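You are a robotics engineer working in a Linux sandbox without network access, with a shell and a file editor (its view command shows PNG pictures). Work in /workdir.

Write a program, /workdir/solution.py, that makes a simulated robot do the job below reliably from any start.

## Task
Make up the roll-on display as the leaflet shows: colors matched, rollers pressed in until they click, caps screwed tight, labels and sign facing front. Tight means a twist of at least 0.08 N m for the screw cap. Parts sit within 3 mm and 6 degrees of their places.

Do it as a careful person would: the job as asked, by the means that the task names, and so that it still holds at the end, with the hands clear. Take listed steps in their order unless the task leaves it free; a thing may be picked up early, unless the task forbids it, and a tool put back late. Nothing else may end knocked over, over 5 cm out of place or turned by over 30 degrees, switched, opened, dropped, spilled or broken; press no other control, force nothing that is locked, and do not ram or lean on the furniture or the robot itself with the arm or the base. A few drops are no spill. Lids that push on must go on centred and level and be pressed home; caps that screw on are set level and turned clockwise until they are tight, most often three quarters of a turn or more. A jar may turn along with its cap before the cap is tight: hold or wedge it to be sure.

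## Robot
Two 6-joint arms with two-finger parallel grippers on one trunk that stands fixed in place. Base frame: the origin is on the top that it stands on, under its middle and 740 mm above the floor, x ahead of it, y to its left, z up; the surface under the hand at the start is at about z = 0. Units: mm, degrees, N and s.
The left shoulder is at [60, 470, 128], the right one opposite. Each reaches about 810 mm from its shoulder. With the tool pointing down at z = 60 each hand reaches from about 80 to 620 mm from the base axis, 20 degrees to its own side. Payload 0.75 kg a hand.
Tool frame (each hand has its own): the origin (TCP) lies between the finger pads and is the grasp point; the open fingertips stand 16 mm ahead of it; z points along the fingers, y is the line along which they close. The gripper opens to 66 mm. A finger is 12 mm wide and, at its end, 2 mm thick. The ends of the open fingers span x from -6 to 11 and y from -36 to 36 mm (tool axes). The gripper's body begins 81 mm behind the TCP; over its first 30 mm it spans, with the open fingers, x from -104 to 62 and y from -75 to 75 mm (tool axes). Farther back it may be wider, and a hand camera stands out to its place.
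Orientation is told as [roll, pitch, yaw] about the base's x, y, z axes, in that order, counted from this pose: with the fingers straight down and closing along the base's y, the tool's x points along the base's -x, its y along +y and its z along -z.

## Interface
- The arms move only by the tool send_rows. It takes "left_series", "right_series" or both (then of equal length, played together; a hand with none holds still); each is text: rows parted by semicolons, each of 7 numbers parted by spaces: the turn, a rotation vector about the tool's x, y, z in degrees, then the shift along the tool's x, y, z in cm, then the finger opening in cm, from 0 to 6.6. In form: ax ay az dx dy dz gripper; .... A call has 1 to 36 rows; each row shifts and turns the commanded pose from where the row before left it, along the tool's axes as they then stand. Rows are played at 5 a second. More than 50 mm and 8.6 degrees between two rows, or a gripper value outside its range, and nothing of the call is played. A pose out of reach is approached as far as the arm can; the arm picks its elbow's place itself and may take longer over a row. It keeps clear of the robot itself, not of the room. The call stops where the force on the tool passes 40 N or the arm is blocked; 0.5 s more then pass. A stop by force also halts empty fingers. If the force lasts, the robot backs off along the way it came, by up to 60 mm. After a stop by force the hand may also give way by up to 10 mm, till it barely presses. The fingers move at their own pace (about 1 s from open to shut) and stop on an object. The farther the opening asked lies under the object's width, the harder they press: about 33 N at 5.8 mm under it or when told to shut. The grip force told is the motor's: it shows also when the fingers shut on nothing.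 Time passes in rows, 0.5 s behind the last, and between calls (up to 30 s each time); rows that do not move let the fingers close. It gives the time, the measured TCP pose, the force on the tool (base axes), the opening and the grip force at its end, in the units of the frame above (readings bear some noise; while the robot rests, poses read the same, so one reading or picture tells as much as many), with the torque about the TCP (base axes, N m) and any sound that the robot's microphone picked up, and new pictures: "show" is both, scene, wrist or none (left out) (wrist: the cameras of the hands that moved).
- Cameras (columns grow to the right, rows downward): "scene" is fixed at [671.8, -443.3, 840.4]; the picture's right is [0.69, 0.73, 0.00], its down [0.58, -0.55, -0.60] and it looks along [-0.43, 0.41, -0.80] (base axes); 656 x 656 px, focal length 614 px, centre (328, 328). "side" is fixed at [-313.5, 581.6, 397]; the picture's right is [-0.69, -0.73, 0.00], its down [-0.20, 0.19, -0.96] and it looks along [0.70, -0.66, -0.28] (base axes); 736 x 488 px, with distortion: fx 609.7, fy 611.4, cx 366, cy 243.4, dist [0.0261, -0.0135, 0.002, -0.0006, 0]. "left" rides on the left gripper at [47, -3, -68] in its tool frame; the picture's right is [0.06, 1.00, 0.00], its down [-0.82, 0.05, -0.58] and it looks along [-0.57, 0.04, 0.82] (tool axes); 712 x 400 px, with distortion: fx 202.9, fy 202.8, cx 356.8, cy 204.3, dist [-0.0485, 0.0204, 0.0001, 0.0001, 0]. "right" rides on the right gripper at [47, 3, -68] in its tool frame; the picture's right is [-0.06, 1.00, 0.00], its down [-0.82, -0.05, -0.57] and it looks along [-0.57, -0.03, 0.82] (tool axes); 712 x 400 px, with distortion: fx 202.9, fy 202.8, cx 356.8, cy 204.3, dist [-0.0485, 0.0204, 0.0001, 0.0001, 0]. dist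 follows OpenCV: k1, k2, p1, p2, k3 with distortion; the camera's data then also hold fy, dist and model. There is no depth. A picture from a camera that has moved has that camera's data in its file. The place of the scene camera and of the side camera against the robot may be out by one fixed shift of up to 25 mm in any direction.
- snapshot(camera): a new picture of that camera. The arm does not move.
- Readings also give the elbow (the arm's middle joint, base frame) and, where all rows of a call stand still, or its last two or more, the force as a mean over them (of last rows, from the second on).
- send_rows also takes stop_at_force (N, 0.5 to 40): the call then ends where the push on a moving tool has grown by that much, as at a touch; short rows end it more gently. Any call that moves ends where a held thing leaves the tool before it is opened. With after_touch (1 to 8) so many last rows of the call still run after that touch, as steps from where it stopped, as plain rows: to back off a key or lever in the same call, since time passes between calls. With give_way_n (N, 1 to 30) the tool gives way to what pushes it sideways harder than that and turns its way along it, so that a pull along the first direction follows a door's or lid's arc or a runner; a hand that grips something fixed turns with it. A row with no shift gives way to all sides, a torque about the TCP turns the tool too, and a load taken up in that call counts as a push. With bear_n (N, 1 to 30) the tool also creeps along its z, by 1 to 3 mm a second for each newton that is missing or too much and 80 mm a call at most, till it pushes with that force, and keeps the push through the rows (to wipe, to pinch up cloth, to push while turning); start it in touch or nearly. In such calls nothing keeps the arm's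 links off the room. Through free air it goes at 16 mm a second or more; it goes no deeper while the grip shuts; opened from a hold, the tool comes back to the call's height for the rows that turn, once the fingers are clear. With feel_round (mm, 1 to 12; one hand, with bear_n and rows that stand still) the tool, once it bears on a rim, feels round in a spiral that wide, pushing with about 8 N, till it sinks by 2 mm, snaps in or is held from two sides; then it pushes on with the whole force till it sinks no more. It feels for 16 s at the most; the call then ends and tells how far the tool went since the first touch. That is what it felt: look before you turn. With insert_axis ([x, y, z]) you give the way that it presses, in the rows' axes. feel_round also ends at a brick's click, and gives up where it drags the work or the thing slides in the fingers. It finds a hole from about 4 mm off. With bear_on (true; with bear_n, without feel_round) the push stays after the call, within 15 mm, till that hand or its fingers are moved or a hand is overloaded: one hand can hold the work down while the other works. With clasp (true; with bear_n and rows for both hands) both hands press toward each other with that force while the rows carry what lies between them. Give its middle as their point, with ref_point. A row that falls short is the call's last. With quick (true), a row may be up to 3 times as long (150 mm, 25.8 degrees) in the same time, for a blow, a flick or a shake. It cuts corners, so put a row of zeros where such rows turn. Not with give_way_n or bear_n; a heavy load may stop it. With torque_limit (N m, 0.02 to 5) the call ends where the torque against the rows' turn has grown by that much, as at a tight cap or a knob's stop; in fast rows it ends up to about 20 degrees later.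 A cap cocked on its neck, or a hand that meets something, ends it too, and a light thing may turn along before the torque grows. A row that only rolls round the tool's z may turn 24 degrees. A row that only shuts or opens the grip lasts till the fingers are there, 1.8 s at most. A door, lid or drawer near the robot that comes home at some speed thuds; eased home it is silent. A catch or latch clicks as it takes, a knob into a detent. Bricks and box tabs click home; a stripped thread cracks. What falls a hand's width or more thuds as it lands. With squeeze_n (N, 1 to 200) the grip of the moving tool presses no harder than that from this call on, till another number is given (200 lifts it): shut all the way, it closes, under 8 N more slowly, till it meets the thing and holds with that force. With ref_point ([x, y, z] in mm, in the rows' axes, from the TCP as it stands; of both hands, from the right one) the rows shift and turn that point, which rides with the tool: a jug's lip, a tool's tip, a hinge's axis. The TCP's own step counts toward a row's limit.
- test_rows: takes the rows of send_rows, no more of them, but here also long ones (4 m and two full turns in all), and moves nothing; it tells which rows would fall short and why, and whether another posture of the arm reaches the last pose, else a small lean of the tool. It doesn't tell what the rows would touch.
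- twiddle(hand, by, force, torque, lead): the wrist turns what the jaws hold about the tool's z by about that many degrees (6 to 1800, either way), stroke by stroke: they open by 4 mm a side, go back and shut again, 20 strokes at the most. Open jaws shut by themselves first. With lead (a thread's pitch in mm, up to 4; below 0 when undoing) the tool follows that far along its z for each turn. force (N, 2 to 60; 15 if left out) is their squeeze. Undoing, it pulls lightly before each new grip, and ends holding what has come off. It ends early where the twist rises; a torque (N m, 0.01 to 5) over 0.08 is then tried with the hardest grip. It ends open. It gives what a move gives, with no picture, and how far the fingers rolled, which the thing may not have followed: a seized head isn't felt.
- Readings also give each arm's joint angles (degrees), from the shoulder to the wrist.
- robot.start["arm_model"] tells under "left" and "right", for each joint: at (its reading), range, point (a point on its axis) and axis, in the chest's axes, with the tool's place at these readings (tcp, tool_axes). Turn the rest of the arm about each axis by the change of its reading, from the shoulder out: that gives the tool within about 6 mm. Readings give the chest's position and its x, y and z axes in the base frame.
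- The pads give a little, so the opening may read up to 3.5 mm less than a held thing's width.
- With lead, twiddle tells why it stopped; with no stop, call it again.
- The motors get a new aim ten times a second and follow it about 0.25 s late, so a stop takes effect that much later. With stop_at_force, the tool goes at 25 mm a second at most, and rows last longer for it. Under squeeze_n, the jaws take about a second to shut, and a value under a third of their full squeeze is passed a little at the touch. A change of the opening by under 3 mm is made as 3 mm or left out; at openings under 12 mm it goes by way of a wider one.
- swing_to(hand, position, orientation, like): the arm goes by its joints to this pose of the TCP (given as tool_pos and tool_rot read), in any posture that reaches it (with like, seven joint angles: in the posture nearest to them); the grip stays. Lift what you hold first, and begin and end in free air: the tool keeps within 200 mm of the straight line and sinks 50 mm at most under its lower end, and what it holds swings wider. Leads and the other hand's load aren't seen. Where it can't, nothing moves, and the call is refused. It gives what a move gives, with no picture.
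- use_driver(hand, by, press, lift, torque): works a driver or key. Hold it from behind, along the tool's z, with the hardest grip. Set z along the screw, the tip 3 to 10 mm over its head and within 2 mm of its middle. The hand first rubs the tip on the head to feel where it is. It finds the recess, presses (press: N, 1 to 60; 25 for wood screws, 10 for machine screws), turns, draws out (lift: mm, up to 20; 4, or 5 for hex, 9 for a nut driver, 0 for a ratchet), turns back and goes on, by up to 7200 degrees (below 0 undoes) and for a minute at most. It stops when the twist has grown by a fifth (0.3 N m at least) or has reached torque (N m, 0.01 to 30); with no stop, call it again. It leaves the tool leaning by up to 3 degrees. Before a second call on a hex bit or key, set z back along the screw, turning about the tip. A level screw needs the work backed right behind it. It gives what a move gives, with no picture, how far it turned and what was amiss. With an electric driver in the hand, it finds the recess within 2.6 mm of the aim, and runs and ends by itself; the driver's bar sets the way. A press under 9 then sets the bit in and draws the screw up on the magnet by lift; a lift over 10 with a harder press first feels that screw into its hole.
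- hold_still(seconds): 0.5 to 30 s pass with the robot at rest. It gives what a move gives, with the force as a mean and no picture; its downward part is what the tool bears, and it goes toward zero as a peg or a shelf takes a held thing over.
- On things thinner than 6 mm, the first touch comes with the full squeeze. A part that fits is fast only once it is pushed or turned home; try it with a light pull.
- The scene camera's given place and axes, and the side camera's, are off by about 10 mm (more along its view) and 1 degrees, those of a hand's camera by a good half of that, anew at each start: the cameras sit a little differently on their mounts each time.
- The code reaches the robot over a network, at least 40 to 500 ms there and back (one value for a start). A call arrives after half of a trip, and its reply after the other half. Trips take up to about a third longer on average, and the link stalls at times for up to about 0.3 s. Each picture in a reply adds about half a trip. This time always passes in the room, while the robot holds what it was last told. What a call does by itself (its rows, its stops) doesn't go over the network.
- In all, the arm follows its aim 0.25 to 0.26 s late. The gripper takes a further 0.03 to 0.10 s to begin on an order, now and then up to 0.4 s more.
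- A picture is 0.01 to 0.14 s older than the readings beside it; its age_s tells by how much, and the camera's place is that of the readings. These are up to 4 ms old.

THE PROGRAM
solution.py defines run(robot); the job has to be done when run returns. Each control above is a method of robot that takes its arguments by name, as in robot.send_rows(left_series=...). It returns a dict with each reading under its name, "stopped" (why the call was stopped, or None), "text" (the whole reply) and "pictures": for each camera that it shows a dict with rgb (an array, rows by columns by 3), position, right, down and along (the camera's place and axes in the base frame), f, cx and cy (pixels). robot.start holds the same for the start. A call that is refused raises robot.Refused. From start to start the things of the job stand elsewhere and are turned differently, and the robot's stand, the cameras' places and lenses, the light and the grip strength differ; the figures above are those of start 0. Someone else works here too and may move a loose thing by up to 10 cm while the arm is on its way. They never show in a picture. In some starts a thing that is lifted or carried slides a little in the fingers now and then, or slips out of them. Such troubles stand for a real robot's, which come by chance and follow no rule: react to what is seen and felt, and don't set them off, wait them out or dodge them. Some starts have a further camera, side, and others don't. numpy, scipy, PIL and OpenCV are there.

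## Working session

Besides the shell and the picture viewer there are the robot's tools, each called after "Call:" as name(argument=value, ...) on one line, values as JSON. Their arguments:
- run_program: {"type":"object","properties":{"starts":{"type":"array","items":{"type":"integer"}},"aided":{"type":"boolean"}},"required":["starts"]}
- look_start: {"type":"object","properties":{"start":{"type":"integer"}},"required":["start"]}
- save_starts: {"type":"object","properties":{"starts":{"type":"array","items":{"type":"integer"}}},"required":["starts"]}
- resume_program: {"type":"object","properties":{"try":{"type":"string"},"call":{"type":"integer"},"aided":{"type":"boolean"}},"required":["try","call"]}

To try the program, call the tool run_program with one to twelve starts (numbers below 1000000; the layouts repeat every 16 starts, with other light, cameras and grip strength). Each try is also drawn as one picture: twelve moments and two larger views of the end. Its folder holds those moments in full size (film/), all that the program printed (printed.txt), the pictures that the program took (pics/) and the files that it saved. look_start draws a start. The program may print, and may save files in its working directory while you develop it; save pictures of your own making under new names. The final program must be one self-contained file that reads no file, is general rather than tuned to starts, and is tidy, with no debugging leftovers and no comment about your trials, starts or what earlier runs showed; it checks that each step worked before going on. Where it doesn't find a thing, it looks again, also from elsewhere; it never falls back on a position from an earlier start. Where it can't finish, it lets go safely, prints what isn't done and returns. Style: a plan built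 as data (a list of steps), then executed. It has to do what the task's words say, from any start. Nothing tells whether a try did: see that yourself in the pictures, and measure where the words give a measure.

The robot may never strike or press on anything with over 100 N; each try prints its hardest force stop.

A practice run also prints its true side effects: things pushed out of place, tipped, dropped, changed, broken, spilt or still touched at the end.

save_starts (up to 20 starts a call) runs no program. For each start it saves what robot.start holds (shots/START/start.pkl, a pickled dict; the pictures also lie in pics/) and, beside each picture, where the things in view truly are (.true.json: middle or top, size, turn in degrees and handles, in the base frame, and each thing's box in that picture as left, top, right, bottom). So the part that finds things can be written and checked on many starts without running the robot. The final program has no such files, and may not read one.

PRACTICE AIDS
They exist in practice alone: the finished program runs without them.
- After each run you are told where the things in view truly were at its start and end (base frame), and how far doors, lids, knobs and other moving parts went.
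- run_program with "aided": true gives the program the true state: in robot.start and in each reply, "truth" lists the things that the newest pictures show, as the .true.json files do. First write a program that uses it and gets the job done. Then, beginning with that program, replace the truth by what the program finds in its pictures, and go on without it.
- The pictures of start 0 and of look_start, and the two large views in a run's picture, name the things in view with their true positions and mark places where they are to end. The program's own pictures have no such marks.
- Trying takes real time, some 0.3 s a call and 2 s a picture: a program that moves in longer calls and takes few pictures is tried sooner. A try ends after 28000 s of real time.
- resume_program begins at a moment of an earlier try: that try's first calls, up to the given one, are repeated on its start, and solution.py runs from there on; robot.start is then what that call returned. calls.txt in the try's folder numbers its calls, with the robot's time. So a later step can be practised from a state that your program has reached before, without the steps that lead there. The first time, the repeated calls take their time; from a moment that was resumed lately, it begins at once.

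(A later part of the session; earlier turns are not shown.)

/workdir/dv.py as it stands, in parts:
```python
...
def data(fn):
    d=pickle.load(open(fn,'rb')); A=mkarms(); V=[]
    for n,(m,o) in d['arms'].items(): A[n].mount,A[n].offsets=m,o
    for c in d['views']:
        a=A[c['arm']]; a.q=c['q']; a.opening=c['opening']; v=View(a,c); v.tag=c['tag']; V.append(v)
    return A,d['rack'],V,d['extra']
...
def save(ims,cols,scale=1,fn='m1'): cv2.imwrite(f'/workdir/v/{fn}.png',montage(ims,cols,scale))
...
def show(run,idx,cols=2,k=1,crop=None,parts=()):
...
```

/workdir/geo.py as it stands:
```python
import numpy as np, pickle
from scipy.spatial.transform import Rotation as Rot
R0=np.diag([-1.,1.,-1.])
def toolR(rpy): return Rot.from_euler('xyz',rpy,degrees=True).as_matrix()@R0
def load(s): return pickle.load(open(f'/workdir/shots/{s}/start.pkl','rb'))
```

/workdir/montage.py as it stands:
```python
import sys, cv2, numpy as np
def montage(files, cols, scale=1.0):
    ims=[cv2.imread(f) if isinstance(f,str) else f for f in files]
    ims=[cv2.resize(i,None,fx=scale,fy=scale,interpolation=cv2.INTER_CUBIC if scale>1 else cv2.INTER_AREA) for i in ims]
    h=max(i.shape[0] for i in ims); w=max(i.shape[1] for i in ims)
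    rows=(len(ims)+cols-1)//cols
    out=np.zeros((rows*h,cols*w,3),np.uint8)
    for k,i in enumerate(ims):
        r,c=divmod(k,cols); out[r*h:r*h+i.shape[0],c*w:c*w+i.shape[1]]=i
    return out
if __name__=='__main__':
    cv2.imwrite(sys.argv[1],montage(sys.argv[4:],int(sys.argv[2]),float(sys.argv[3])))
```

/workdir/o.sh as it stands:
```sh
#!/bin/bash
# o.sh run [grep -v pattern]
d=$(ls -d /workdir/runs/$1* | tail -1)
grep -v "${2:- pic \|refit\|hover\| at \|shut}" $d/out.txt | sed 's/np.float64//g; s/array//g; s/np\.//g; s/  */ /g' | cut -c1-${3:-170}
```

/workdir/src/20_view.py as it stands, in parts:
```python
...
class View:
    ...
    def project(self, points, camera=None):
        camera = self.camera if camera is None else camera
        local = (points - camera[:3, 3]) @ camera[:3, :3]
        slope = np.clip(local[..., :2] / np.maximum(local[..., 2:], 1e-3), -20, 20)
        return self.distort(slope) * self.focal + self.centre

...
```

Call:
run_program(starts=[1,3])

```text
start 1: the program ran to its end; ended at 1491 s after 853 calls; force stops 0; side effects: none; picture: runs/028_start1/film.png
truly, at the start (base frame, mm): lavender oil bottle middle [146.0, 16.0, 38.0], turned -143.0 degrees; rose oil bottle middle [161.0, -52.0, 38.0], turned 178.0 degrees; orange oil bottle middle [513.0, 311.0, 38.0], turned -150.0 degrees; lemon oil bottle middle [289.0, 254.0, 38.0], turned -146.0 degrees; mint oil bottle middle [353.0, 264.0, 38.0], turned 153.0 degrees; juniper oil bottle middle [289.0, 396.0, 38.0], turned 120.0 degrees; wooden sign middle [521.0, -329.0, 76.0], turned -101.0 degrees; roller plug middle [423.0, 195.0, 9.0], turned -91.0 degrees; screw cap middle [180.0, -251.0, 17.0], turned -101.0 degrees; roller plug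 middle [428.0, -269.0, 9.0], turned -7.0 degrees; screw cap middle [173.0, -314.0, 17.0], turned -107.0 degrees; roller plug middle [448.0, -167.0, 9.0], turned 113.0 degrees; screw cap middle [229.0, -283.0, 14.0], turned 91.0 degrees; roller plug middle [329.0, 205.0, 9.0], turned 165.0 degrees; screw cap middle [201.0, -418.0, 17.0], turned -102.0 degrees; roller plug middle [295.0, 150.0, 9.0], turned -179.0 degrees
truly, at the end (base frame, mm): lavender oil bottle middle [350.0, 115.0, 46.0], turned -90.0 degrees; rose oil bottle middle [350.0, 57.0, 46.0], turned -90.0 degrees; orange oil bottle middle [351.0, -1.0, 46.0], turned -90.0 degrees; lemon oil bottle middle [351.0, -59.0, 46.0], turned -90.0 degrees; mint oil bottle middle [350.0, -116.0, 46.0], turned -180.0 degrees; juniper oil bottle middle [350.0, -175.0, 46.0], turned -90.0 degrees; wooden sign middle [521.0, -329.0, 76.0], turned -101.0 degrees; roller plug middle [350.0, 115.0, 89.0], turned 126.0 degrees; screw cap middle [180.0, -251.0, 17.0], turned -101.0 degrees; roller plug middle [350.0, 57.0, 89.0], turned -159.0 degrees; screw cap middle [173.0, -314.0, 17.0], turned -107.0 degrees; roller plug middle [351.0, -1.0, 89.0], turned -159.0 degrees; screw cap middle [229.0, -283.0, 14.0], turned 91.0 degrees; roller plug middle [354.0, -63.0, 92.0], turned 146.0 degrees; screw cap middle [201.0, -418.0, 17.0], turned -102.0 degrees; roller plug middle [295.0, 150.0, 9.0], turned -179.0 degrees

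start 3: the program ran to its end; ended at 2183 s after 1369 calls; force stops 2, the hardest at 48 N; side effects: none; picture: runs/028_start3/film.png
truly, at the start (base frame, mm): lavender oil bottle middle [137.0, 1.0, 38.0], turned 15.0 degrees; rose oil bottle middle [483.0, 165.0, 38.0], turned -24.0 degrees; orange oil bottle middle [428.0, 215.0, 38.0], turned -106.0 degrees; lemon oil bottle middle [493.0, 96.0, 38.0], turned -73.0 degrees; mint oil bottle middle [139.0, 137.0, 38.0], turned -99.0 degrees; juniper oil bottle middle [95.0, 229.0, 38.0], turned -100.0 degrees; wooden sign middle [451.0, -341.0, 76.0], turned -94.0 degrees; roller plug middle [162.0, -76.0, 9.0], turned -64.0 degrees; screw cap middle [327.0, -303.0, 17.0], turned -91.0 degrees; roller plug middle [562.0, -331.0, 9.0], turned 1.0 degrees; screw cap middle [209.0, -483.0, 14.0], turned 71.0 degrees; roller plug middle [495.0, -3.0, 9.0], turned -46.0 degrees; screw cap middle [206.0, -246.0, 14.0], turned 46.0 degrees; roller plug middle [331.0, -138.0, 9.0], turned 4.0 degrees; screw cap middle [386.0, -508.0, 17.0], turned -58.0 degrees; roller plug middle [427.0, 136.0, 9.0], turned 58.0 degrees
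truly, at the end (base frame, mm): lavender oil bottle middle [400.0, 65.0, 46.0], turned -92.0 degrees; rose oil bottle middle [400.0, 7.0, 46.0], turned -90.0 degrees; orange oil bottle middle [400.0, -51.0, 46.0], turned -90.0 degrees; lemon oil bottle middle [400.0, -109.0, 46.0], turned -90.0 degrees; mint oil bottle middle [400.0, -167.0, 46.0], turned -90.0 degrees; juniper oil bottle middle [400.0, -225.0, 46.0], turned -90.0 degrees; wooden sign middle [451.0, -341.0, 76.0], turned -94.0 degrees; roller plug middle [400.0, 65.0, 89.0], turned 137.0 degrees; screw cap middle [400.0, 65.0, 90.0], turned 176.0 degrees; roller plug middle [400.0, 7.0, 89.0], turned -146.0 degrees; screw cap middle [207.0, -482.0, 14.0], turned 160.0 degrees; roller plug middle [400.0, -51.0, 89.0], turned 141.0 degrees; screw cap middle [324.0, -115.0, 14.0], turned 119.0 degrees; roller plug middle [400.0, -109.0, 89.0], turned 131.0 degrees; screw cap middle [386.0, -508.0, 17.0], turned -58.0 degrees; roller plug middle [400.0, -167.0, 89.0], turned -71.0 degrees
```

```bash
cd /workdir && ./o.sh 028_start1 ' pic \|refit\|hover\| at \|shut\|touch\|missed?\|sink\|held\|in hand\|^find\|^end' 170 | tail -90
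```

```text
plan mint bottle right direct 3.45 grip 7 tilts [-30, 60] [ 352.2 -115.1 8. ]
 rack 17 [-0.7 -0. -0.2]
 rack 80 [-0.1 -0.3 -0. ]
check bottle (([-0.1, -0. , 0.1]), ([ 0.7, 0.4, -1. ]), ([ 0., nan, nan, nan]))
TROUBLE the mint bottle does not face front
FAILED bottle 4
===== bottle4 call 514 wall 503
locate juniper bottle [((0.7), ([287.5, 397.6, 37.9]), False_), ((0.7), ([287.2, 397.5, 38. ]), False_)]
logo [nan 0. nan nan]
logo [nan 0. 0.8 0. ]
plan juniper bottle left relay 4.39 grip 3 tilts [0, 0] [280. 0. 0.]
locate juniper bottle [((0.85), ([280.8, -0.8, 37.7]), False_), ((0.62), ([286.6, -6.9, 14.2]), True_)]
logo [ 0. nan nan nan]
logo [0. nan 0.9 0. ]
plan juniper bottle right direct 0.94 grip 3 tilts [0, 0] [ 352.4 -173.1 8. ]
 rack 29 [-0.2 -0.1 0. ]
 rack 75 [-0.4 -0.3 -0.2]
check bottle (([ 0. , -1.1, 1.2]), ([ 2.5, -0. , -0.8]), ([ 1., nan, nan, nan]))
===== bottle5 call 585 wall 564
locate lavender plug [((0.84), ([422.9, 197.2, 8.9]), True_), ((0.83), ([422.8, 197.3, 8.8]), True_)]
plan lavender plug left direct 3.95 grip 20 tilts [-4, 90] [351.2 116.9 75. ]
 neck 53 [-1. -1.5 0.1]
put on lavender plug 2.1
 ! 635 send_rows {'heard': 'snap'} None
press 0 24 -1.0 [-4.3 6.1 25.9] snap
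===== plug0 call 640 wall 611
locate rose plug [((0.86), ([ 431.4, -267.5, 8.6]), True_), ((0.86), ([ 431.5, -267.5, 8.6]), True_)]
plan rose plug right direct 5.22 grip 20 tilts [-4, 90] [351.4 58.9 75. ]
 neck 43 [ 0.9 -0.4 0.5]
put on rose plug 2.5
press 0 24 -1.3 [-3.9 5.2 24.7] 
 ! 699 send_rows {'heard': 'snap'} None
press 0 30 -1.7 [-6.1 9. 31.6] snap
===== plug1 call 704 wall 664
locate orange plug [((0.85), ([ 450.6, -164.8, 8.9]), True_), ((0.84), ([ 450.8, -164.7, 8.9]), True_)]
plan orange plug right direct 5.41 grip 20 tilts [-4, 90] [353.1 0.8 75.1]
 neck 24 [-1.4 0.1 -0. ]
put on orange plug 3.1
 ! 758 send_rows {'heard': 'snap'} None
press 0 24 -1.4 [-5.9 8.8 26.5] snap
===== plug2 call 763 wall 715
locate lemon plug [((0.88), ([329. , 206.8, 8.9]), True_), ((0.88), ([329. , 206.8, 8.9]), True_)]
plan lemon plug left direct 3.59 grip 18 tilts [-24, 70] [351.9 -57.1 75. ]
 neck 39 [-5. 1.4 3.2]
put on lemon plug 5.4
TROUBLE the lemon plug has left its place
TROUBLE there is no place to look from
TROUBLE there is no place to look from
FAILED plug 3
===== plug3 call 805 wall 753
TROUBLE there is no place to look from
TROUBLE there is no place to look from
TROUBLE there is no place to look from
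FAILED plug 4
===== plug4 call 811 wall 756
TROUBLE there is no place to look from
TROUBLE there is no place to look from
TROUBLE there is no place to look from
FAILED plug 5
===== plug5 call 817 wall 758
TROUBLE there is no place to look from
TROUBLE there is no place to look from
TROUBLE there is no place to look from
FAILED cap 0
===== cap0 call 823 wall 761
TROUBLE there is no place to look from
TROUBLE there is no place to look from
TROUBLE there is no place to look from
FAILED cap 1
===== cap1 call 829 wall 763
TROUBLE there is no place to look from
TROUBLE there is no place to look from
TROUBLE there is no place to look from
FAILED cap 2
===== cap2 call 835 wall 766
TROUBLE there is no place to look from
TROUBLE there is no place to look from
TROUBLE there is no place to look from
FAILED cap 3
===== cap3 call 841 wall 768
TROUBLE there is no place to look from
TROUBLE there is no place to look from
TROUBLE there is no place to look from
FAILED cap 4
===== cap4 call 847 wall 770
TROUBLE there is no place to look from
TROUBLE there is no place to look from
TROUBLE there is no place to look from
FAILED cap 5
===== cap5 call 853 wall 773
```

```bash
cd /workdir && awk '/===== bottle3/,/===== bottle4/' runs/028_start1/out.txt | sed 's/np.float64//g; s/array//g; s/np\.//g; s/  */ /g' | grep -v 'hover\| at \|shut\|touch\|sink\|refit\|held\|in hand' | cut -c1-150; echo; awk '/===== plug2/,/===== plug3/' runs/028_start1/out.txt | sed 's/np.float64//g; s/array//g; s/np\.//g; s/  */ /g' | cut -c1-150; sed -n '795,808p' runs/028_start1/log.txt
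```

```text
===== bottle3 call 402 wall 400
 pic 92 call 405
locate mint bottle [((0.82), ([352.4, 265.7, 37.8]), False_), ((0.3), ([339.9, 272.1, 15. ]), True_)]
logo [ 0. nan nan 0.]
 pic 93 call 407
logo [0. 0. 0.9 0. ]
plan mint bottle left direct 5.37 grip 19 tilts [60, 60] [ 352.2 -115.1 8. ]
 pic 94 call 410
missed? lemon plug False
missed? mint plug False
 pic 95 call 412
missed? lemon plug False
 pic 96 call 418
missed? lemon plug False
TROUBLE no clear way for the left arm
 pic 97 call 422
 pic 98 call 435
locate mint bottle [((0.84), ([380.5, 260.3, 14.7]), True_), ((0.56), ([377.7, 263.4, 15. ]), True_)]
end 1.7
logo [0.9 nan nan nan]
plan mint bottle left direct 4.33 grip 19 tilts [-30, 60] [ 352.2 -115.1 8. ]
 pic 99 call 440
 pic 100 call 442
 pic 101 call 447
 pic 102 call 449
 pic 103 call 454
 SLID 0.75
 rack 25 [ 0.1 -0.9 1.1]
TROUBLE the left arm cannot reach along its line
 pic 104 call 458
 SLID 0.76
 pic 105 call 475
locate mint bottle [((0.91), ([ 275.1, -128. , 15.3]), True_), ((0.9), ([ 275.4, -128.4, 14.9]), True_)]
end -0.99
 pic 106 call 477
end -1.74
end 1.76
logo [ 0. nan nan nan]
plan mint bottle right direct 3.45 grip 7 tilts [-30, 60] [ 352.2 -115.1 8. ]
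 pic 107 call 482
 pic 108 call 484
 pic 109 call 492
 pic 110 call 494
 pic 111 call 496
 rack 17 [-0.7 -0. -0.2]
 pic 112 call 512
 rack 80 [-0.1 -0.3 -0. ]
check bottle (([-0.1, -0. , 0.1]), ([ 0.7, 0.4, -1. ]), ([ 0., nan, nan, nan]))
TROUBLE the mint bottle does not face front
FAILED bottle 4
===== bottle4 call 514 wall 503

===== plug2 call 763 wall 715
 pic 155 call 765
locate lemon plug [((0.88), ([329. , 206.8, 8.9]), True_), ((0.88), ([329. , 206.8, 8.9]), True_)]
end 1.93
plan lemon plug left direct 3.59 grip 18 tilts [-24, 70] [351.9 -57.1 75. ]
 pic 156 call 768
 refit lemon plug 67 0.9
 hover [ 0. 0. -0.6] [ 0.3 -0.7 0.1]
 pic 157 call 770
 refit lemon plug 69 0.91
 hover [0. 0.1 0.8] [ 0.1 -0.1 -0.2]
 at [-0. 0.2 0.1] [ 0.9 0.7 -0.4] 16.009880577336574
 shut 17.5 32.9
 pic 158 call 775
 held 0.91 43 2
 in hand [ 0.1 0. -0.3] [-0.3 -0.2 0.3] 17.5
 pic 159 call 777
 held 0.01 0 23
 in hand [ 0. 0.3 -0. ] [ 2. 0. -2.5] 17.5
 pic 160 call 779
 held 0.0 0 39
 in hand [ 0. -0.2 -0.1] [-1.7 -0. 2. ] 17.5
 neck 39 [-5. 1.4 3.2]
 sink 9.0 [-0.4 -0.6 9.7] [ 0.2 -0.3 1.1]
 sink 5.5 [0.5 0.1 5.4] [-0.2 -0.6 0.8]
 sink 2.0 [0.6 0.2 5.4] [-0.5 -0.2 3.7]
 touch 1.5 [0.6 0.1 5.4] [0.1 0.3 4.9]
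put on lemon plug 5.4
 pic 161 call 799
 refit lemon plug 17 0.34
TROUBLE the lemon plug has left its place
TROUBLE there is no place to look from
TROUBLE there is no place to look from
FAILED plug 3
===== plug3 call 805 wall 753
795 send_rows right 1418.1 rows 1 [351.2, -57.4, 144.2] [-1.6, 1.3, 62.4] F [-3.4, -3.0, -1.3] o 37.4 0.0
796 send_rows right 1419.1 rows 1 [352.2, -58.2, 144.1] [-1.2, 1.3, 62.1] F [-1.8, -2.6, -2.1] o 37.4 0.1
797 send_rows right 1420.0 rows 1 [352.1, -58.6, 145.1] [-1.3, 1.6, 62.0] F [-3.7, -5.2, -1.0] o 37.4 0.0
798 send_rows right 1421.1 rows 1 [353.3, -57.7, 146.5] [-1.4, 1.2, 62.0] F [-1.5, -1.8, -1.2] o 37.4 0.0
799 send_rows right 1422.1 rows 1 [353.6, -57.5, 146.7] [-1.5, 1.1, 62.0] F [-0.5, 0.3, 0.1] o 37.4 0.2
800 hold_still right 1423.5 rows 1 [353.6, -57.3, 147.0] [-1.5, 1.1, 62.0] F [0.0, -0.1, -0.4] o 37.4 0.1
801 hold_still right 1424.7 rows 1 [353.7, -57.2, 147.3] [-1.5, 1.0, 62.0] F [-0.2, -0.4, -0.3] o 37.4 0.0
802 hold_still right 1426.0 rows 1 [353.7, -57.1, 147.5] [-1.5, 1.0, 62.0] F [-0.4, -0.2, -1.2] o 37.4 0.0
803 hold_still right 1427.2 rows 1 [353.7, -57.0, 147.7] [-1.6, 0.9, 62.1] F [-0.3, 0.6, 0.7] o 37.4 0.0
804 hold_still right 1428.5 rows 1 [353.5, -56.9, 148.1] [-1.6, 0.9, 62.1] F [-0.6, 0.5, -0.4] o 37.4 0.1
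805 hold_still right 1429.8 rows 1 [353.5, -56.8, 148.2] [-1.6, 0.9, 62.1] F [0.7, 0.6, -0.8] o 37.4 0.1
806 hold_still right 1431.1 rows 1 [353.6, -56.8, 148.4] [-1.6, 0.8, 62.1] F [0.5, 0.0, -0.6] o 37.4 0.1
807 hold_still right 1432.3 rows 1 [353.6, -56.7, 148.5] [-1.6, 0.8, 62.1] F [0.9, -0.2, 0.3] o 37.4 0.0
808 hold_still right 1433.6 rows 1 [353.6, -56.6, 148.6] [-1.6, 0.8, 62.1] F [0.7, 0.6, -0.6] o 37.4 0.1
```

```bash
cd /workdir && python3 -c "
from dv import *
show('028_start1',[159,160,161,154],cols=2,k=2.5,crop=(230,480,100,330),parts=[('bottle',('bottle',3))])
"; awk '/===== bottle5/,0' runs/028_start3/out.txt | sed 's/np.float64//g; s/array//g; s/np\.//g; s/  */ /g' | grep -v 'hover\| at \|shut\|touch\|sink\|refit\|held\|in hand\| pic \|^end\|missed?\|^locate' | cut -c1-150
```

```text
===== bottle5 call 465 wall 416
plan lavender plug left direct 3.13 grip 19 tilts [-14, 80] [401.2 67.3 75. ]
 SLID 0.38
TROUBLE the lavender plug is not seen in the fingers
 SLID 0.37
plan lavender plug left direct 3.21 grip 18 tilts [-24, 70] [401.2 67.3 75. ]
 neck 60 [-0.2 -1.5 -0.1]
put on lavender plug 1.8
 ! 550 send_rows {'heard': 'snap'} None
press 0 24 -1.8 [-1.5 1.2 26.1] snap
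===== plug0 call 555 wall 493
plan rose plug right relay 8.19 grip 0 tilts [-16, -16] [200. 13.5 10.1]
plan rose plug left direct 3.19 grip 19 tilts [-14, 80] [401.1 9.3 75. ]
 neck 51 [ 1.2 -1.8 0.4]
put on rose plug 2.3
press 10 24 0.7 [-4.7 6.1 25.1] 
press 10 30 0.9 [-6. 9.6 31.3] 
TROUBLE the rose plug did not click
 ! 646 send_rows {'heard': 'snap'} None
press 10 24 -0.5 [-0.7 1.8 24. ] snap
===== plug1 call 651 wall 571
plan orange plug right relay 12.28 grip 45 tilts [14, 6] [200. -13.5 10.1]
 SLID 0.65
 SLID 0.71
plan orange plug left direct 3.26 grip 19 tilts [-14, 80] [401.1 -48.7 75. ]
 neck 47 [ 2.7 -2.3 0.7]
put on orange plug 2.3
 ! 742 send_rows {'heard': 'snap'} None
press 0 24 -0.8 [-3.6 -4.5 24.9] snap
===== plug2 call 747 wall 659
plan lemon plug right direct 4.14 grip 20 tilts [-4, 90] [ 401. -106.7 75. ]
TROUBLE the lemon plug has left its place
find lemon plug 0.79 (([ 314.1, -174.2, 9.6]), True_)
plan lemon plug right direct 6.66 grip 20 tilts [4, 90] [ 401. -106.7 75. ]
 SLID 0.78
 neck 34 [ 5. -0.1 1.1]
TROUBLE the lemon plug does not go into its place
 SLID 0.12
 SLID 0.33
 SLID 0.34
plan lemon plug right direct 7.0 grip 20 tilts [-4, 90] [ 401. -106.7 75. ]
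 neck 34 [3.2 0.5 0.2]
put on lemon plug 2.7
press 0 24 -0.9 [-4. -3.8 25.4] snap
===== plug3 call 996 wall 847
plan mint plug left direct 4.45 grip 17 tilts [-34, 60] [ 401. -164.7 75. ]
 SLID 0.6
 neck 67 [ 2.8 -1. 1.3]
put on mint plug 1.9
press 0 24 -1.3 [-4.6 -3.6 24.3] snap
===== plug4 call 1050 wall 891
plan juniper plug right direct 3.47 grip 19 tilts [-14, 80] [ 400.9 -222.7 75. ]
 neck 45 [2. 0.2 0.3]
put on juniper plug 2.1
press 0 24 -1.0 [-3. -3.1 24.8] snap
===== plug5 call 1107 wall 925
plan lavender cap right direct 2.24 grip 14 tilts [30, 30] [401.2 67.3 72. ]
 neck 34 [0.3 0.6 1.3]
put on lavender cap 3.6
twist 132 0.02 105.2 25.5 [-1.4 0.2 15.8]
twist 149 0.01 105.1 25.3 [-3.7 2.2 0.2]
twist 87 0.01 107.9 25.3 [-0.9 0.7 -1.4]
 tighten [ 0. 22.]
===== cap0 call 1185 wall 988
plan rose cap right direct 5.96 grip 20 tilts [0, 90] [401.1 9.3 72. ]
TROUBLE the grip on the rose cap is not right
plan rose cap right direct 7.91 grip 20 tilts [0, 90] [401.1 9.3 72. ]
TROUBLE the grip on the rose cap is not right
plan rose cap right relay 9.27 grip 23 tilts [30, 30] [200. 43. 13.5]
TROUBLE the grip on the rose cap is not right
FAILED cap 1
===== cap1 call 1319 wall 1079
plan orange cap right direct 4.64 grip 19 tilts [-10, 80] [401.1 -48.7 72. ]
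Traceback (most recent call last):
 File "solution.py", line 2173, in run
 try: attempt(job,f,c,tries=3)
 ~~~~~~~^^^^^^^^^^^^^^^^^
 File "solution.py", line 2109, in attempt
 return action(job, *arguments)
 File "solution.py", line 2087, in screw_cap
 self.put_on(cap, abs(GRIPS['cap'].tilts) / 60, 30, 8, 1.8)
 ~~~~~~~~~~~^^^^^^^^^^^^^^^^^^^^^^^^^^^^^^^^^^^^^^^^^^^^^^^^^^
 File "solution.py", line 2001, in put_on
 leg = self.fetch(part, self.seat(part), liking)
 File "solution.py", line 1843, in fetch
 self.examine(part)
 ~~~~~~~~~~~~^^^^^^
 File "solution.py", line 1637, in examine
 self.locate(part)
 ~~~~~~~~~~~^^^^^^
 File "solution.py", line 1619, in locate
 self.find_missed()
 ~~~~~~~~~~~~~~~~^^
 File "solution.py", line 1463, in find_missed
 self.find_parts(views, missed(), .55)
 ~~~~~~~~~~~~~~~^^^^^^^^^^^^^^^^^^^^^^
 File "solution.py", line 1445, in find_parts
 + self.search_seat(views, part) + [(least, None)] for part in group]
 ~~~~~~~~~~~~~~~~^^^^^^^^^^^^^
 File "solution.py", line 1434, in search_seat
 return [(agreement(views, part.kind, part.color, T), T)] * (count > 15)
 ~~~~~~~~~~~~~~~~~~~~~~~~~~~~~~~~~~~~~~~~~~~~~~~~~~^~~~~~~~~~~~~~
TypeError: can't multiply sequence by non-int of type 'numpy.bool'
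Traceback (most recent call last):
  File "<string>", line 3, in <module>
    show('028_start1',[159,160,161,154],cols=2,k=2.5,crop=(230,480,100,330),parts=[('bottle',('bottle',3))])
    ~~~~^^^^^^^^^^^^^^^^^^^^^^^^^^^^^^^^^^^^^^^^^^^^^^^^^^^^^^^^^^^^^^^^^^^^^^^^^^^^^^^^^^^^^^^^^^^^^^^^^^^^
  File "/workdir/dv.py", line 54, in show
    for p in parts: draw(v,p[0],extra[p],im,(255,255,0),k)
                                ~~~~~^^^
KeyError: ('bottle', ('bottle', 3))
```

View /workdir/v/m1.png

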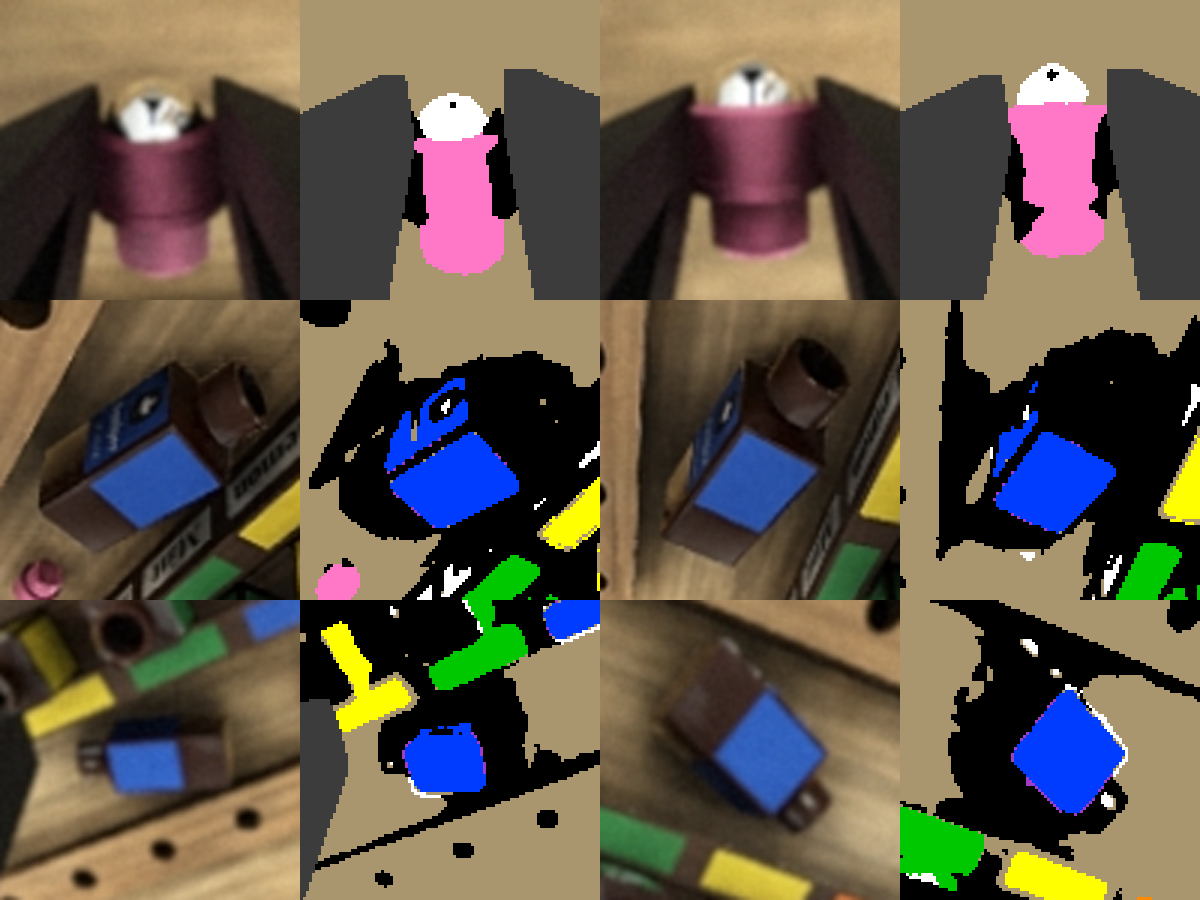

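```bash
cd /workdir && python3 -c "
from dv import *
show('028_start1',[159,160,161,154],cols=2,k=2.5,crop=(230,480,100,330),parts=[('bottle',3)])
"; awk '/===== bottle5/,0' runs/028_start3/out.txt | sed 's/np.float64//g; s/array//g; s/np\.//g; s/  */ /g' | grep -B3 'SLID\|TROUBLE\|neck' | grep -v 'touch\|sink\|^--'| cut -c1-110 | tr '\n' ';' | cut -c1-4500
```

```text
 in hand [-0. 0.3 0. ] [-0.2 0.5 0.9] 16.3; pic 94 call 489; held 0.34 15 46; SLID 0.38;TROUBLE the lavender plug is not seen in the fingers; pic 95 call 493; held 0.33 22 20; SLID 0.37;missed? orange plug False; held 0.19 9 31; in hand [ 0.1 1.5 -0.2] [-0.2 0. 0.6] 17.6; neck 60 [-0.2 -1.5 -0.1]; pic 117 call 602; held 0.09 3 39; in hand [ 0. 0.6 -0. ] [-0.4 0.2 0.7] 16.1; neck 51 [ 1.2 -1.8 0.4]; at [-0.2 0.4 -0.1] [ 0.5 0.2 -2.5] 101.20477880072528;press 10 24 0.7 [-4.7 6.1 25.1] ;press 10 30 0.9 [-6. 9.6 31.3] ;TROUBLE the rose plug did not click; shut 13.3 28.3; pic 127 call 679; held 0.61 18 0; SLID 0.65; in hand [0. 0.3 0.1] [ 3.2 -0. -0.9] 13.3; pic 128 call 681; held 0.67 23 0; SLID 0.71; pic 135 call 713; held 0.02 3 38; in hand [ 0. 0.9 -0.2] [-0.2 0. 0.4] 16.3; neck 47 [ 2.7 -2.3 0.7]; pic 140 call 763;missed? lemon plug True; refit lemon plug 0 0.0;TROUBLE the lemon plug has left its place; shut 16.5 28.8; pic 150 call 793; held 0.74 22 3; SLID 0.78; pic 152 call 797; held 0.01 0 25; in hand [ 0. -0.2 0.1] [-0.3 -0. 0.6] 16.3; neck 34 [ 5. -0.1 1.1];TROUBLE the lemon plug does not go into its place; pic 153 call 890; held 0.08 6 9; SLID 0.12; ! 892 send_rows {'stops so far': '1, the hardest at 48 N', 'stopped in row 4 (right hand)': 'the force on the;TROUBLE in recovery the right arm was stopped: stopped in row 4 (right hand): the force on the tool passed its; ! 897 send_rows {'stops so far':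 '1, the hardest at 48 N'} None; pic 154 call 897; held 0.29 14 6; SLID 0.33; ! 898 send_rows {'stops so far': '1, the hardest at 48 N'} None; ! 899 send_rows {'stops so far': '2, the hardest at 48 N', 'stopped in row 4 (right hand)': 'the force on the;TROUBLE in recovery the right arm was stopped: stopped in row 4 (right hand): the force on the tool passed its; ! 904 send_rows {'stops so far': '2, the hardest at 48 N'} None; pic 155 call 904; held 0.3 14 7; SLID 0.34; pic 161 call 963; held 0.03 0 34; in hand [0. 0.2 0.1] [-0.5 0. 1. ] 16.8; neck 34 [3.2 0.5 0.2]; ! 1015 send_rows {'stops so far': '2, the hardest at 48 N'} None; pic 169 call 1015; held 0.56 16 16; SLID 0.6; in hand [-0.1 0. 0.2] [ 0.3 -0. -0.5] 17.6; neck 67 [ 2.8 -1. 1.3]; pic 177 call 1076; held 0.05 0 38; in hand [ 0. 0.8 -0.3] [ 0.1 0.1 -0.1] 16.2; neck 45 [2. 0.2 0.3]; pic 185 call 1127; held 0.9 28 19; in hand [-0.1 -0.6 0.1] [ 0. -0. 0.2] 25.9; neck 34 [0.3 0.6 1.3]; ! 1224 send_rows {'stops so far': '2, the hardest at 48 N'} None; ! 1225 send_rows {'stops so far': '2, the hardest at 48 N'} None; ! 1226 send_rows {'stops so far': '2, the hardest at 48 N'} None;TROUBLE the grip on the rose cap is not right; ! 1271 send_rows {'stops so far': '2, the hardest at 48 N'} None; ! 1272 send_rows {'stops so far': '2, the hardest at 48 N'} None; ! 1273 send_rows {'stops so far': '2, the hardest at 48 N'} None;TROUBLE the grip on the rose cap is not right; ! 1315 send_rows {'stops so far': '2, the hardest at 48 N'} None; ! 1316 send_rows {'stops so far': '2, the hardest at 48 N'} None; ! 1317 send_rows {'stops so far': '2, the hardest at 48 N'} None;TROUBLE the grip on the rose cap is not right; held 0.84 44 0; in hand [ 0.1 -0.1 -0.7] [-0.4 -0.2 0.1] 25.2; ! 1361 send_rows {'stops so far': '2, the hardest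 at 48 N', 'stopped in row 11 (right hand)': 'the held thing;TROUBLE the right arm was stopped: stopped in row 11 (right hand): the held thing left the tool; the commanded;
```

View /workdir/v/m1.png

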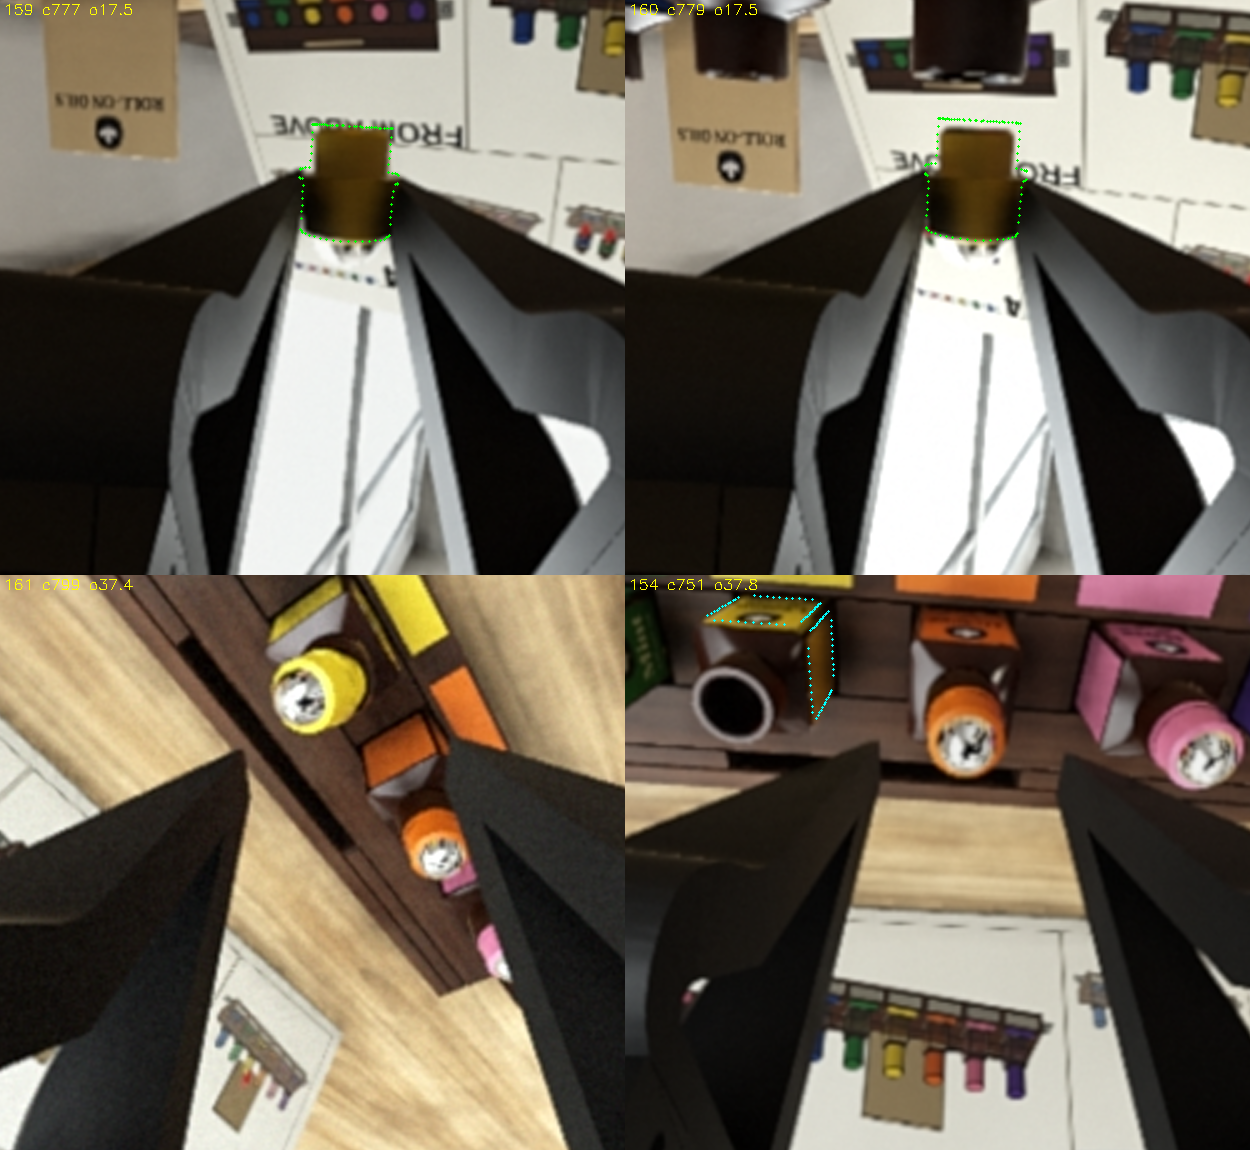

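```bash
cd /workdir && ls -l --time-style=full-iso runs/028_start*/solution.py runs/028_start*/data.pkl | cut -c30-; sed -n '886,900p;1219,1227p' runs/028_start3/log.txt | cut -c1-130; grep -A14 'plan rose cap' runs/028_start3/out.txt | grep ' at \|shut\|pic' | cut -c1-100;  awk '/neck 34 \[ 5/,/TROUBLE/' runs/028_start3/out.txt | grep sink | cut -c1-60 | tr '\n' ';' | cut -c1-1500; python3 -c "
from dv import *
show('028_start3',[94,152,153,154,196,197],cols=3,k=2,crop=(250,460,110,330),parts=[('bottle',3)])
"
```

```text
74793 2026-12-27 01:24:39.920873268 +0000 runs/028_start1/data.pkl
11516 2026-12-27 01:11:46.504228729 +0000 runs/028_start1/solution.py
03408 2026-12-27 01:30:31.816884149 +0000 runs/028_start3/data.pkl
11516 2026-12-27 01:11:50.415814055 +0000 runs/028_start3/solution.py
886 send_rows right 1399.6 rows 4 [376.2, -91.3, 103.6] [-4.7, -88.4, 23.8] F [5.7, 7.3, 14.0] o 16.5 29.0
887 hold_still right 1400.8 rows 1 [376.1, -91.6, 103.6] [-4.6, -88.3, 23.6] F [6.2, 6.6, 14.2] o 16.5 29.2
888 hold_still right 1401.9 rows 1 [376.1, -91.8, 103.7] [-4.7, -88.3, 23.8] F [6.4, 6.4, 13.6] o 16.5 29.0
889 send_rows right 1403.8 rows 6 [376.2, -94.0, 104.7] [-23.2, -84.7, 41.9] F [2.5, 4.2, -0.6] o 16.5 28.9
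890 send_rows right 1404.7 rows 1 [376.2, -94.2, 104.7] [-23.1, -84.7, 41.8] F [1.8, 3.4, 0.0] o 16.5 29.2
891 send_rows right 1415.0 rows 35 [301.0, -179.9, 47.1] [20.8, -4.2, 178.7] F [-2.2, -4.1, -1.0] o 15.4 28.8
892 send_rows right 1416.8 rows 4 [294.5, -185.2, 34.7] [21.2, -4.5, 179.1] F [-1.2, 0.4, 4.6] o 15.3 28.0
893 hold_still right 1418.0 rows 1 [293.7, -185.3, 34.9] [21.3, -4.7, 178.9] F [-2.1, -0.7, 1.1] o 15.4 29.1
894 hold_still right 1419.2 rows 1 [294.1, -185.4, 35.0] [21.2, -4.7, 178.9] F [-1.4, -1.8, 1.5] o 15.4 29.1
895 swing_to right 1420.1 rows 1 [291.5, -188.0, 35.0] [21.8, -5.8, 177.9] F [4.9, 4.0, 11.1] o 15.4 29.5
896 send_rows right 1422.4 rows 8 [283.9, -193.7, 60.9] [24.9, -8.2, 177.5] F [-1.0, -0.6, -2.2] o 15.4 29.0
897 send_rows right 1423.3 rows 1 [284.0, -193.6, 61.3] [24.9, -8.2, 177.5] F [-0.3, -0.6, -2.4] o 15.4 29.4
898 send_rows right 1427.4 rows 4 [300.1, -178.5, 51.9] [20.3, -3.7, 178.9] F [0.2, 0.7, -2.1] o 15.3 29.4
899 send_rows right 1429.2 rows 4 [296.8, -184.6, 35.1] [21.0, -4.2, 178.8] F [-0.7, -1.6, -0.4] o 15.3 29.1
900 hold_still right 1430.4 rows 1 [296.7, -184.6, 35.2] [21.0, -4.3, 178.8] F [-0.6, -0.6, -0.7] o 15.3 28.9
1219 send_rows right 1905.9 rows 5 [211.5, -493.5, 31.1] [-16.4, -3.9, -107.9] F [-0.2, 0.8, 1.7] o 46.6 0.1
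1220 send_rows right 1907.0 rows 2 [211.0, -492.7, 31.8] [-16.9, -4.2, -108.1] F [0.4, 0.0, 1.9] o 46.6 0.0
1221 send_rows right 1908.2 rows 2 [210.6, -492.4, 32.5] [-17.2, -4.3, -108.2] F [1.4, 0.4, 0.5] o 46.6 0.1
1222 send_rows right 1909.2 rows 2 [210.2, -490.2, 35.2] [-17.8, -4.9, -108.8] F [1.3, -0.6, 0.8] o 46.6 0.1
1223 send_rows right 1910.5 rows 1 [209.3, -490.4, 34.9] [-18.0, -4.6, -108.4] F [-0.7, -0.6, 16.5] o 21.8 28.9
1224 send_rows right 1911.9 rows 1 [210.1, -490.4, 34.4] [-17.7, -4.6, -108.6] F [2.1, 0.3, 0.5] o 46.6 0.1
1225 send_rows right 1913.8 rows 6 [216.5, -485.7, 69.6] [-19.8, -6.8, -110.5] F [-0.1, -0.1, -2.1] o 46.6 0.1
1226 send_rows right 1915.3 rows 4 [217.2, -484.5, 91.6] [-20.0, -6.9, -110.7] F [3.5, 0.2, -0.4] o 46.6 0.0
1227 hold_still right 1916.5 rows 1 [216.7, -484.4, 91.9] [-20.1, -6.9, -110.7] F [3.4, -1.2, -0.9] o 46.6 0.0
   ! 1191 send_rows {'right hand out of reach, approached as far as the arm can': "row 10 (row 10: t
   ! 1192 send_rows {'stops so far': '2, the hardest at 48 N'} None
   ! 1193 send_rows {'stops so far': '2, the hardest at 48 N'} None
   ! 1194 send_rows {'stops so far': '2, the hardest at 48 N'} None
   ! 1195 send_rows {'stops so far': '2, the hardest at 48 N'} None
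   ! 1196 send_rows {'stops so far': '2, the hardest at 48 N'} None
   ! 1197 send_rows {'stops so far': '2, the hardest at 48 N'} None
   ! 1198 send_rows {'stops so far': '2, the hardest at 48 N'} None
   ! 1199 send_rows {'stops so far': '2, the hardest at 48 N'} None
   ! 1200 send_rows {'stops so far': '2, the hardest at 48 N'} None
   ! 1201 send_rows {'stops so far': '2, the hardest at 48 N'} None
   pic 190 call 1201
   ! 1238 send_rows {'stops so far': '2, the hardest at 48 N'} None
   ! 1239 send_rows {'stops so far': '2, the hardest at 48 N'} None
   ! 1240 send_rows {'stops so far': '2, the hardest at 48 N'} None
   ! 1241 send_rows {'stops so far': '2, the hardest at 48 N'} None
   ! 1242 send_rows {'stops so far': '2, the hardest at 48 N'} None
   ! 1243 send_rows {'stops so far': '2, the hardest at 48 N'} None
   ! 1244 send_rows {'stops so far': '2, the hardest at 48 N'} None
   ! 1245 send_rows {'stops so far': '2, the hardest at 48 N'} None
   ! 1246 send_rows {'stops so far': '2, the hardest at 48 N'} None
   ! 1247 send_rows {'stops so far': '2, the hardest at 48 N'} None
   ! 1248 send_rows {'stops so far': '2, the hardest at 48 N'} None
   pic 196 call 1248
   ! 1282 send_rows {'stops so far': '2, the hardest at 48 N'} None
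   ! 1283 send_rows {'stops so far': '2, the hardest at 48 N'} None
   ! 1284 send_rows {'stops so far': '2, the hardest at 48 N'} None
   ! 1285 send_rows {'stops so far': '2, the hardest at 48 N'} None
   ! 1286 send_rows {'stops so far': '2, the hardest at 48 N'} None
   ! 1287 send_rows {'stops so far': '2, the hardest at 48 N'} None
   ! 1288 send_rows {'stops so far': '2, the hardest at 48 N'} None
   ! 1289 send_rows {'stops so far': '2, the hardest at 48 N'} None
   ! 1290 send_rows {'stops so far': '2, the hardest at 48 N'} None
   ! 1291 send_rows {'stops so far': '2, the hardest at 48 N'} None
   ! 1292 send_rows {'stops so far': '2, the hardest at 48 N'} None
   pic 201 call 1292
  sink 9.0 [-1.6  2.5 16.5] [-7.1 -3.3 13.2];  sink 9.0 [ 1.3  2.5 17.8] [-6.7 -0.6 15.8];  sink 9.0 [-1.7  1.6 16.5] [-5.7 -2.2 16. ];  sink 9.0 [-0.7  2.  16.7] [-4.8 -0.2 17.2];  sink 9.0 [-0.7  1.7 16.5] [-10.4  -2.3  20.9];  sink 9.0 [ 2.2  2.4 14.5] [-0.7  0.  21.8];  sink 9.0 [-0.8 -1.7 15. ] [-1.1  2.  23.6];  sink 9.0 [ 3.  -0.8 14.2] [-0.3  1.7 22.9];  sink 9.0 [-0.5  0.6 13.6] [ 4.7  3.3 22.4];  sink 5.5 [-0.6  0.8 13.7] [ 4.   2.6 25.8];
```

View /workdir/v/m1.png

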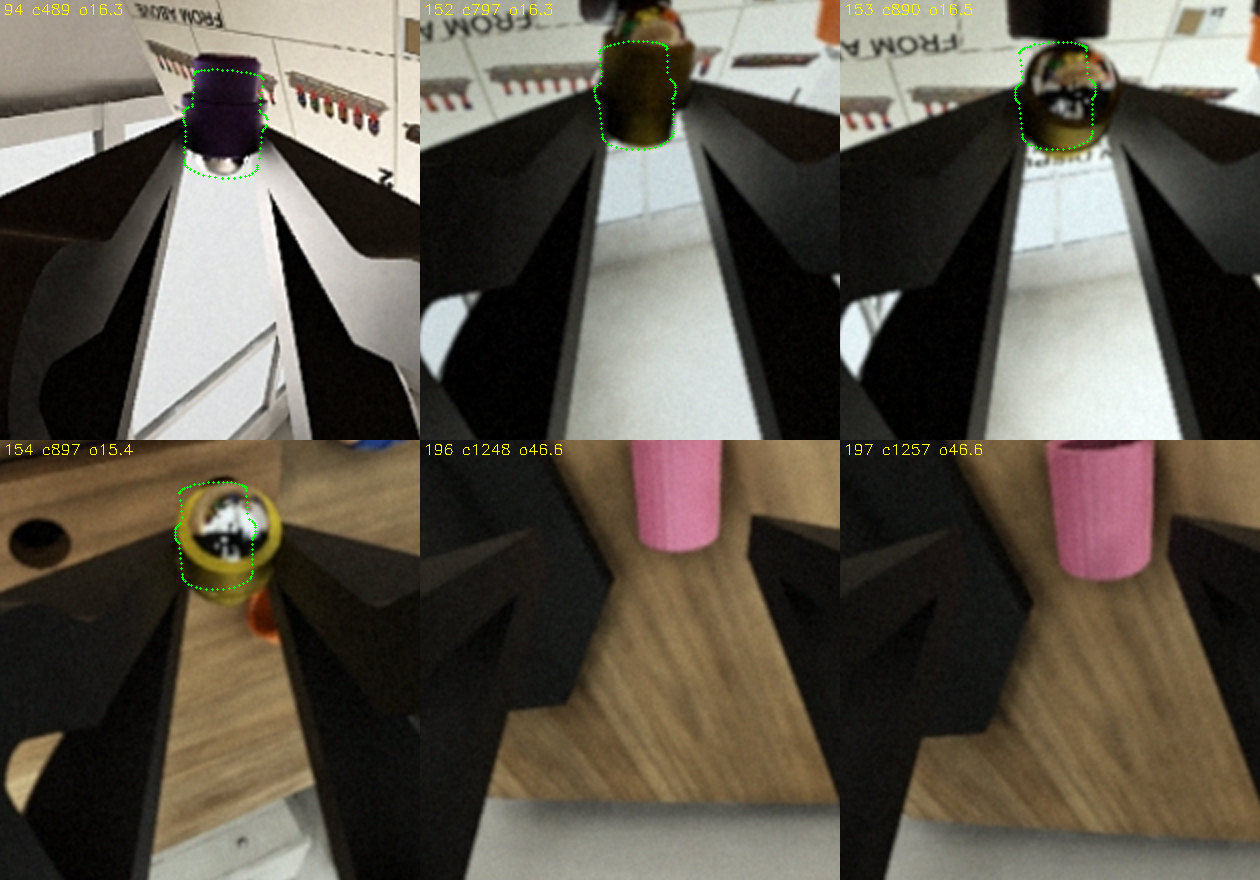

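```bash
cd /workdir && grep -o "[0-9]* send_rows {'right hand out of reach.*" runs/028_start3/out.txt | cut -c1-520 | sed -n '1,3p'; grep -c "out of reach" runs/028_start*/out.txt;  sed -n '1189,1193p' runs/028_start3/log.txt | cut -c1-120; awk '/lemon plug has left/,/in hand/' runs/028_start3/out.txt | sed 's/np.float64//g; s/array//g; s/np\.//g; s/  */ /g' | cut -c1-150; python3 -c "
from dv import *
A,rack,V,extra=data('runs/028_start3/data.pkl'); ims=[]
for i in range(143,151):
    v=V[i]; x,y=np.int32(np.clip(v.project(np.array([314,-174,9.]))-40,0,[630,320])); im=cv2.resize(np.ascontiguousarray(v.rgb[y:y+80,x:x+80,::-1]),None,fx=3.5,fy=3.5,interpolation=cv2.INTER_CUBIC); cv2.putText(im,str(i),(3,14),0,.5,(0,255,255)); ims.append(im)
save(ims,4)
print(np.degrees(V[196].q))
"
```

```text
1191 send_rows {'right hand out of reach, approached as far as the arm can': "row 10 (row 10: the arm would meet the robot's body; short by 13.0 mm and 2.0 degrees)", 'stops so far': '2, the hardest at 48 N'} None
1222 send_rows {'right hand out of reach, approached as far as the arm can': "row 2 (row 2: the arm would meet the robot's body; short by 5.0 mm and 1.0 degrees)", 'stops so far': '2, the hardest at 48 N'} None
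1266 send_rows {'right hand out of reach, approached as far as the arm can': "row 8 (row 8: the arm would meet the robot's body; short by 6.0 mm and 1.0 degrees)", 'stops so far': '2, the hardest at 48 N'} None
runs/028_start1/out.txt:0
runs/028_start3/out.txt:3
1189 send_rows right 1869.1 rows 19 [255.7, -423.4, 135.9] [2.9, -32.5, -120.0] F [-2.6, -1.9, -2.1] o 65.7 0.0
1190 send_rows right 1870.0 rows 1 [255.8, -423.2, 136.0] [3.0, -32.5, -120.3] F [-1.8, -0.9, -0.8] o 65.7 0.0
1191 send_rows right 1873.3 rows 10 [212.1, -494.7, 73.9] [-16.5, -4.7, -106.4] F [-0.5, 0.5, 1.9] o 65.7 0.1
1192 send_rows right 1874.7 rows 1 [211.9, -494.7, 73.4] [-16.5, -4.7, -106.5] F [0.2, 0.0, 1.3] o 46.6 0.0
1193 send_rows right 1875.8 rows 2 [212.3, -495.5, 74.5] [-16.5, -5.1, -106.6] F [3.9, 0.6, -0.1] o 46.6 0.1
TROUBLE the lemon plug has left its place
 pic 141 call 768
 pic 142 call 770
find lemon plug 0.79 (([ 314.1, -174.2, 9.6]), True_)
 pic 143 call 772
locate lemon plug [((0.81), ([ 314.6, -174.1, 8.6]), True_), ((0.8), ([ 314.8, -174.2, 8.6]), True_)]
end -0.33
 pic 144 call 774
end -0.65
 pic 145 call 776
end -0.96
 pic 146 call 778
end -0.81
 pic 147 call 780
end -1.67
plan lemon plug right direct 6.66 grip 20 tilts [4, 90] [ 401. -106.7 75. ]
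 pic 148 call 783
 refit lemon plug 19 0.81
 hover [0. 0.1 0.7] [-1.1 0.6 -1.3]
 pic 149 call 785
 refit lemon plug 29 0.77
 hover [0. 0. 0.2] [-1.5 0.5 -3.4]
 at [ 0.2 0.4 -0. ] [2.2 0.9 1.8] 16.571461178979803
 shut 16.5 28.8
 pic 150 call 793
 held 0.74 22 3
 SLID 0.78
 in hand [ 0. -0.3 0.1] [-2.9 -2. 6.1] 16.3
[ -6.72 -19.01 141.71  -0.63  74.23 104.41]
```

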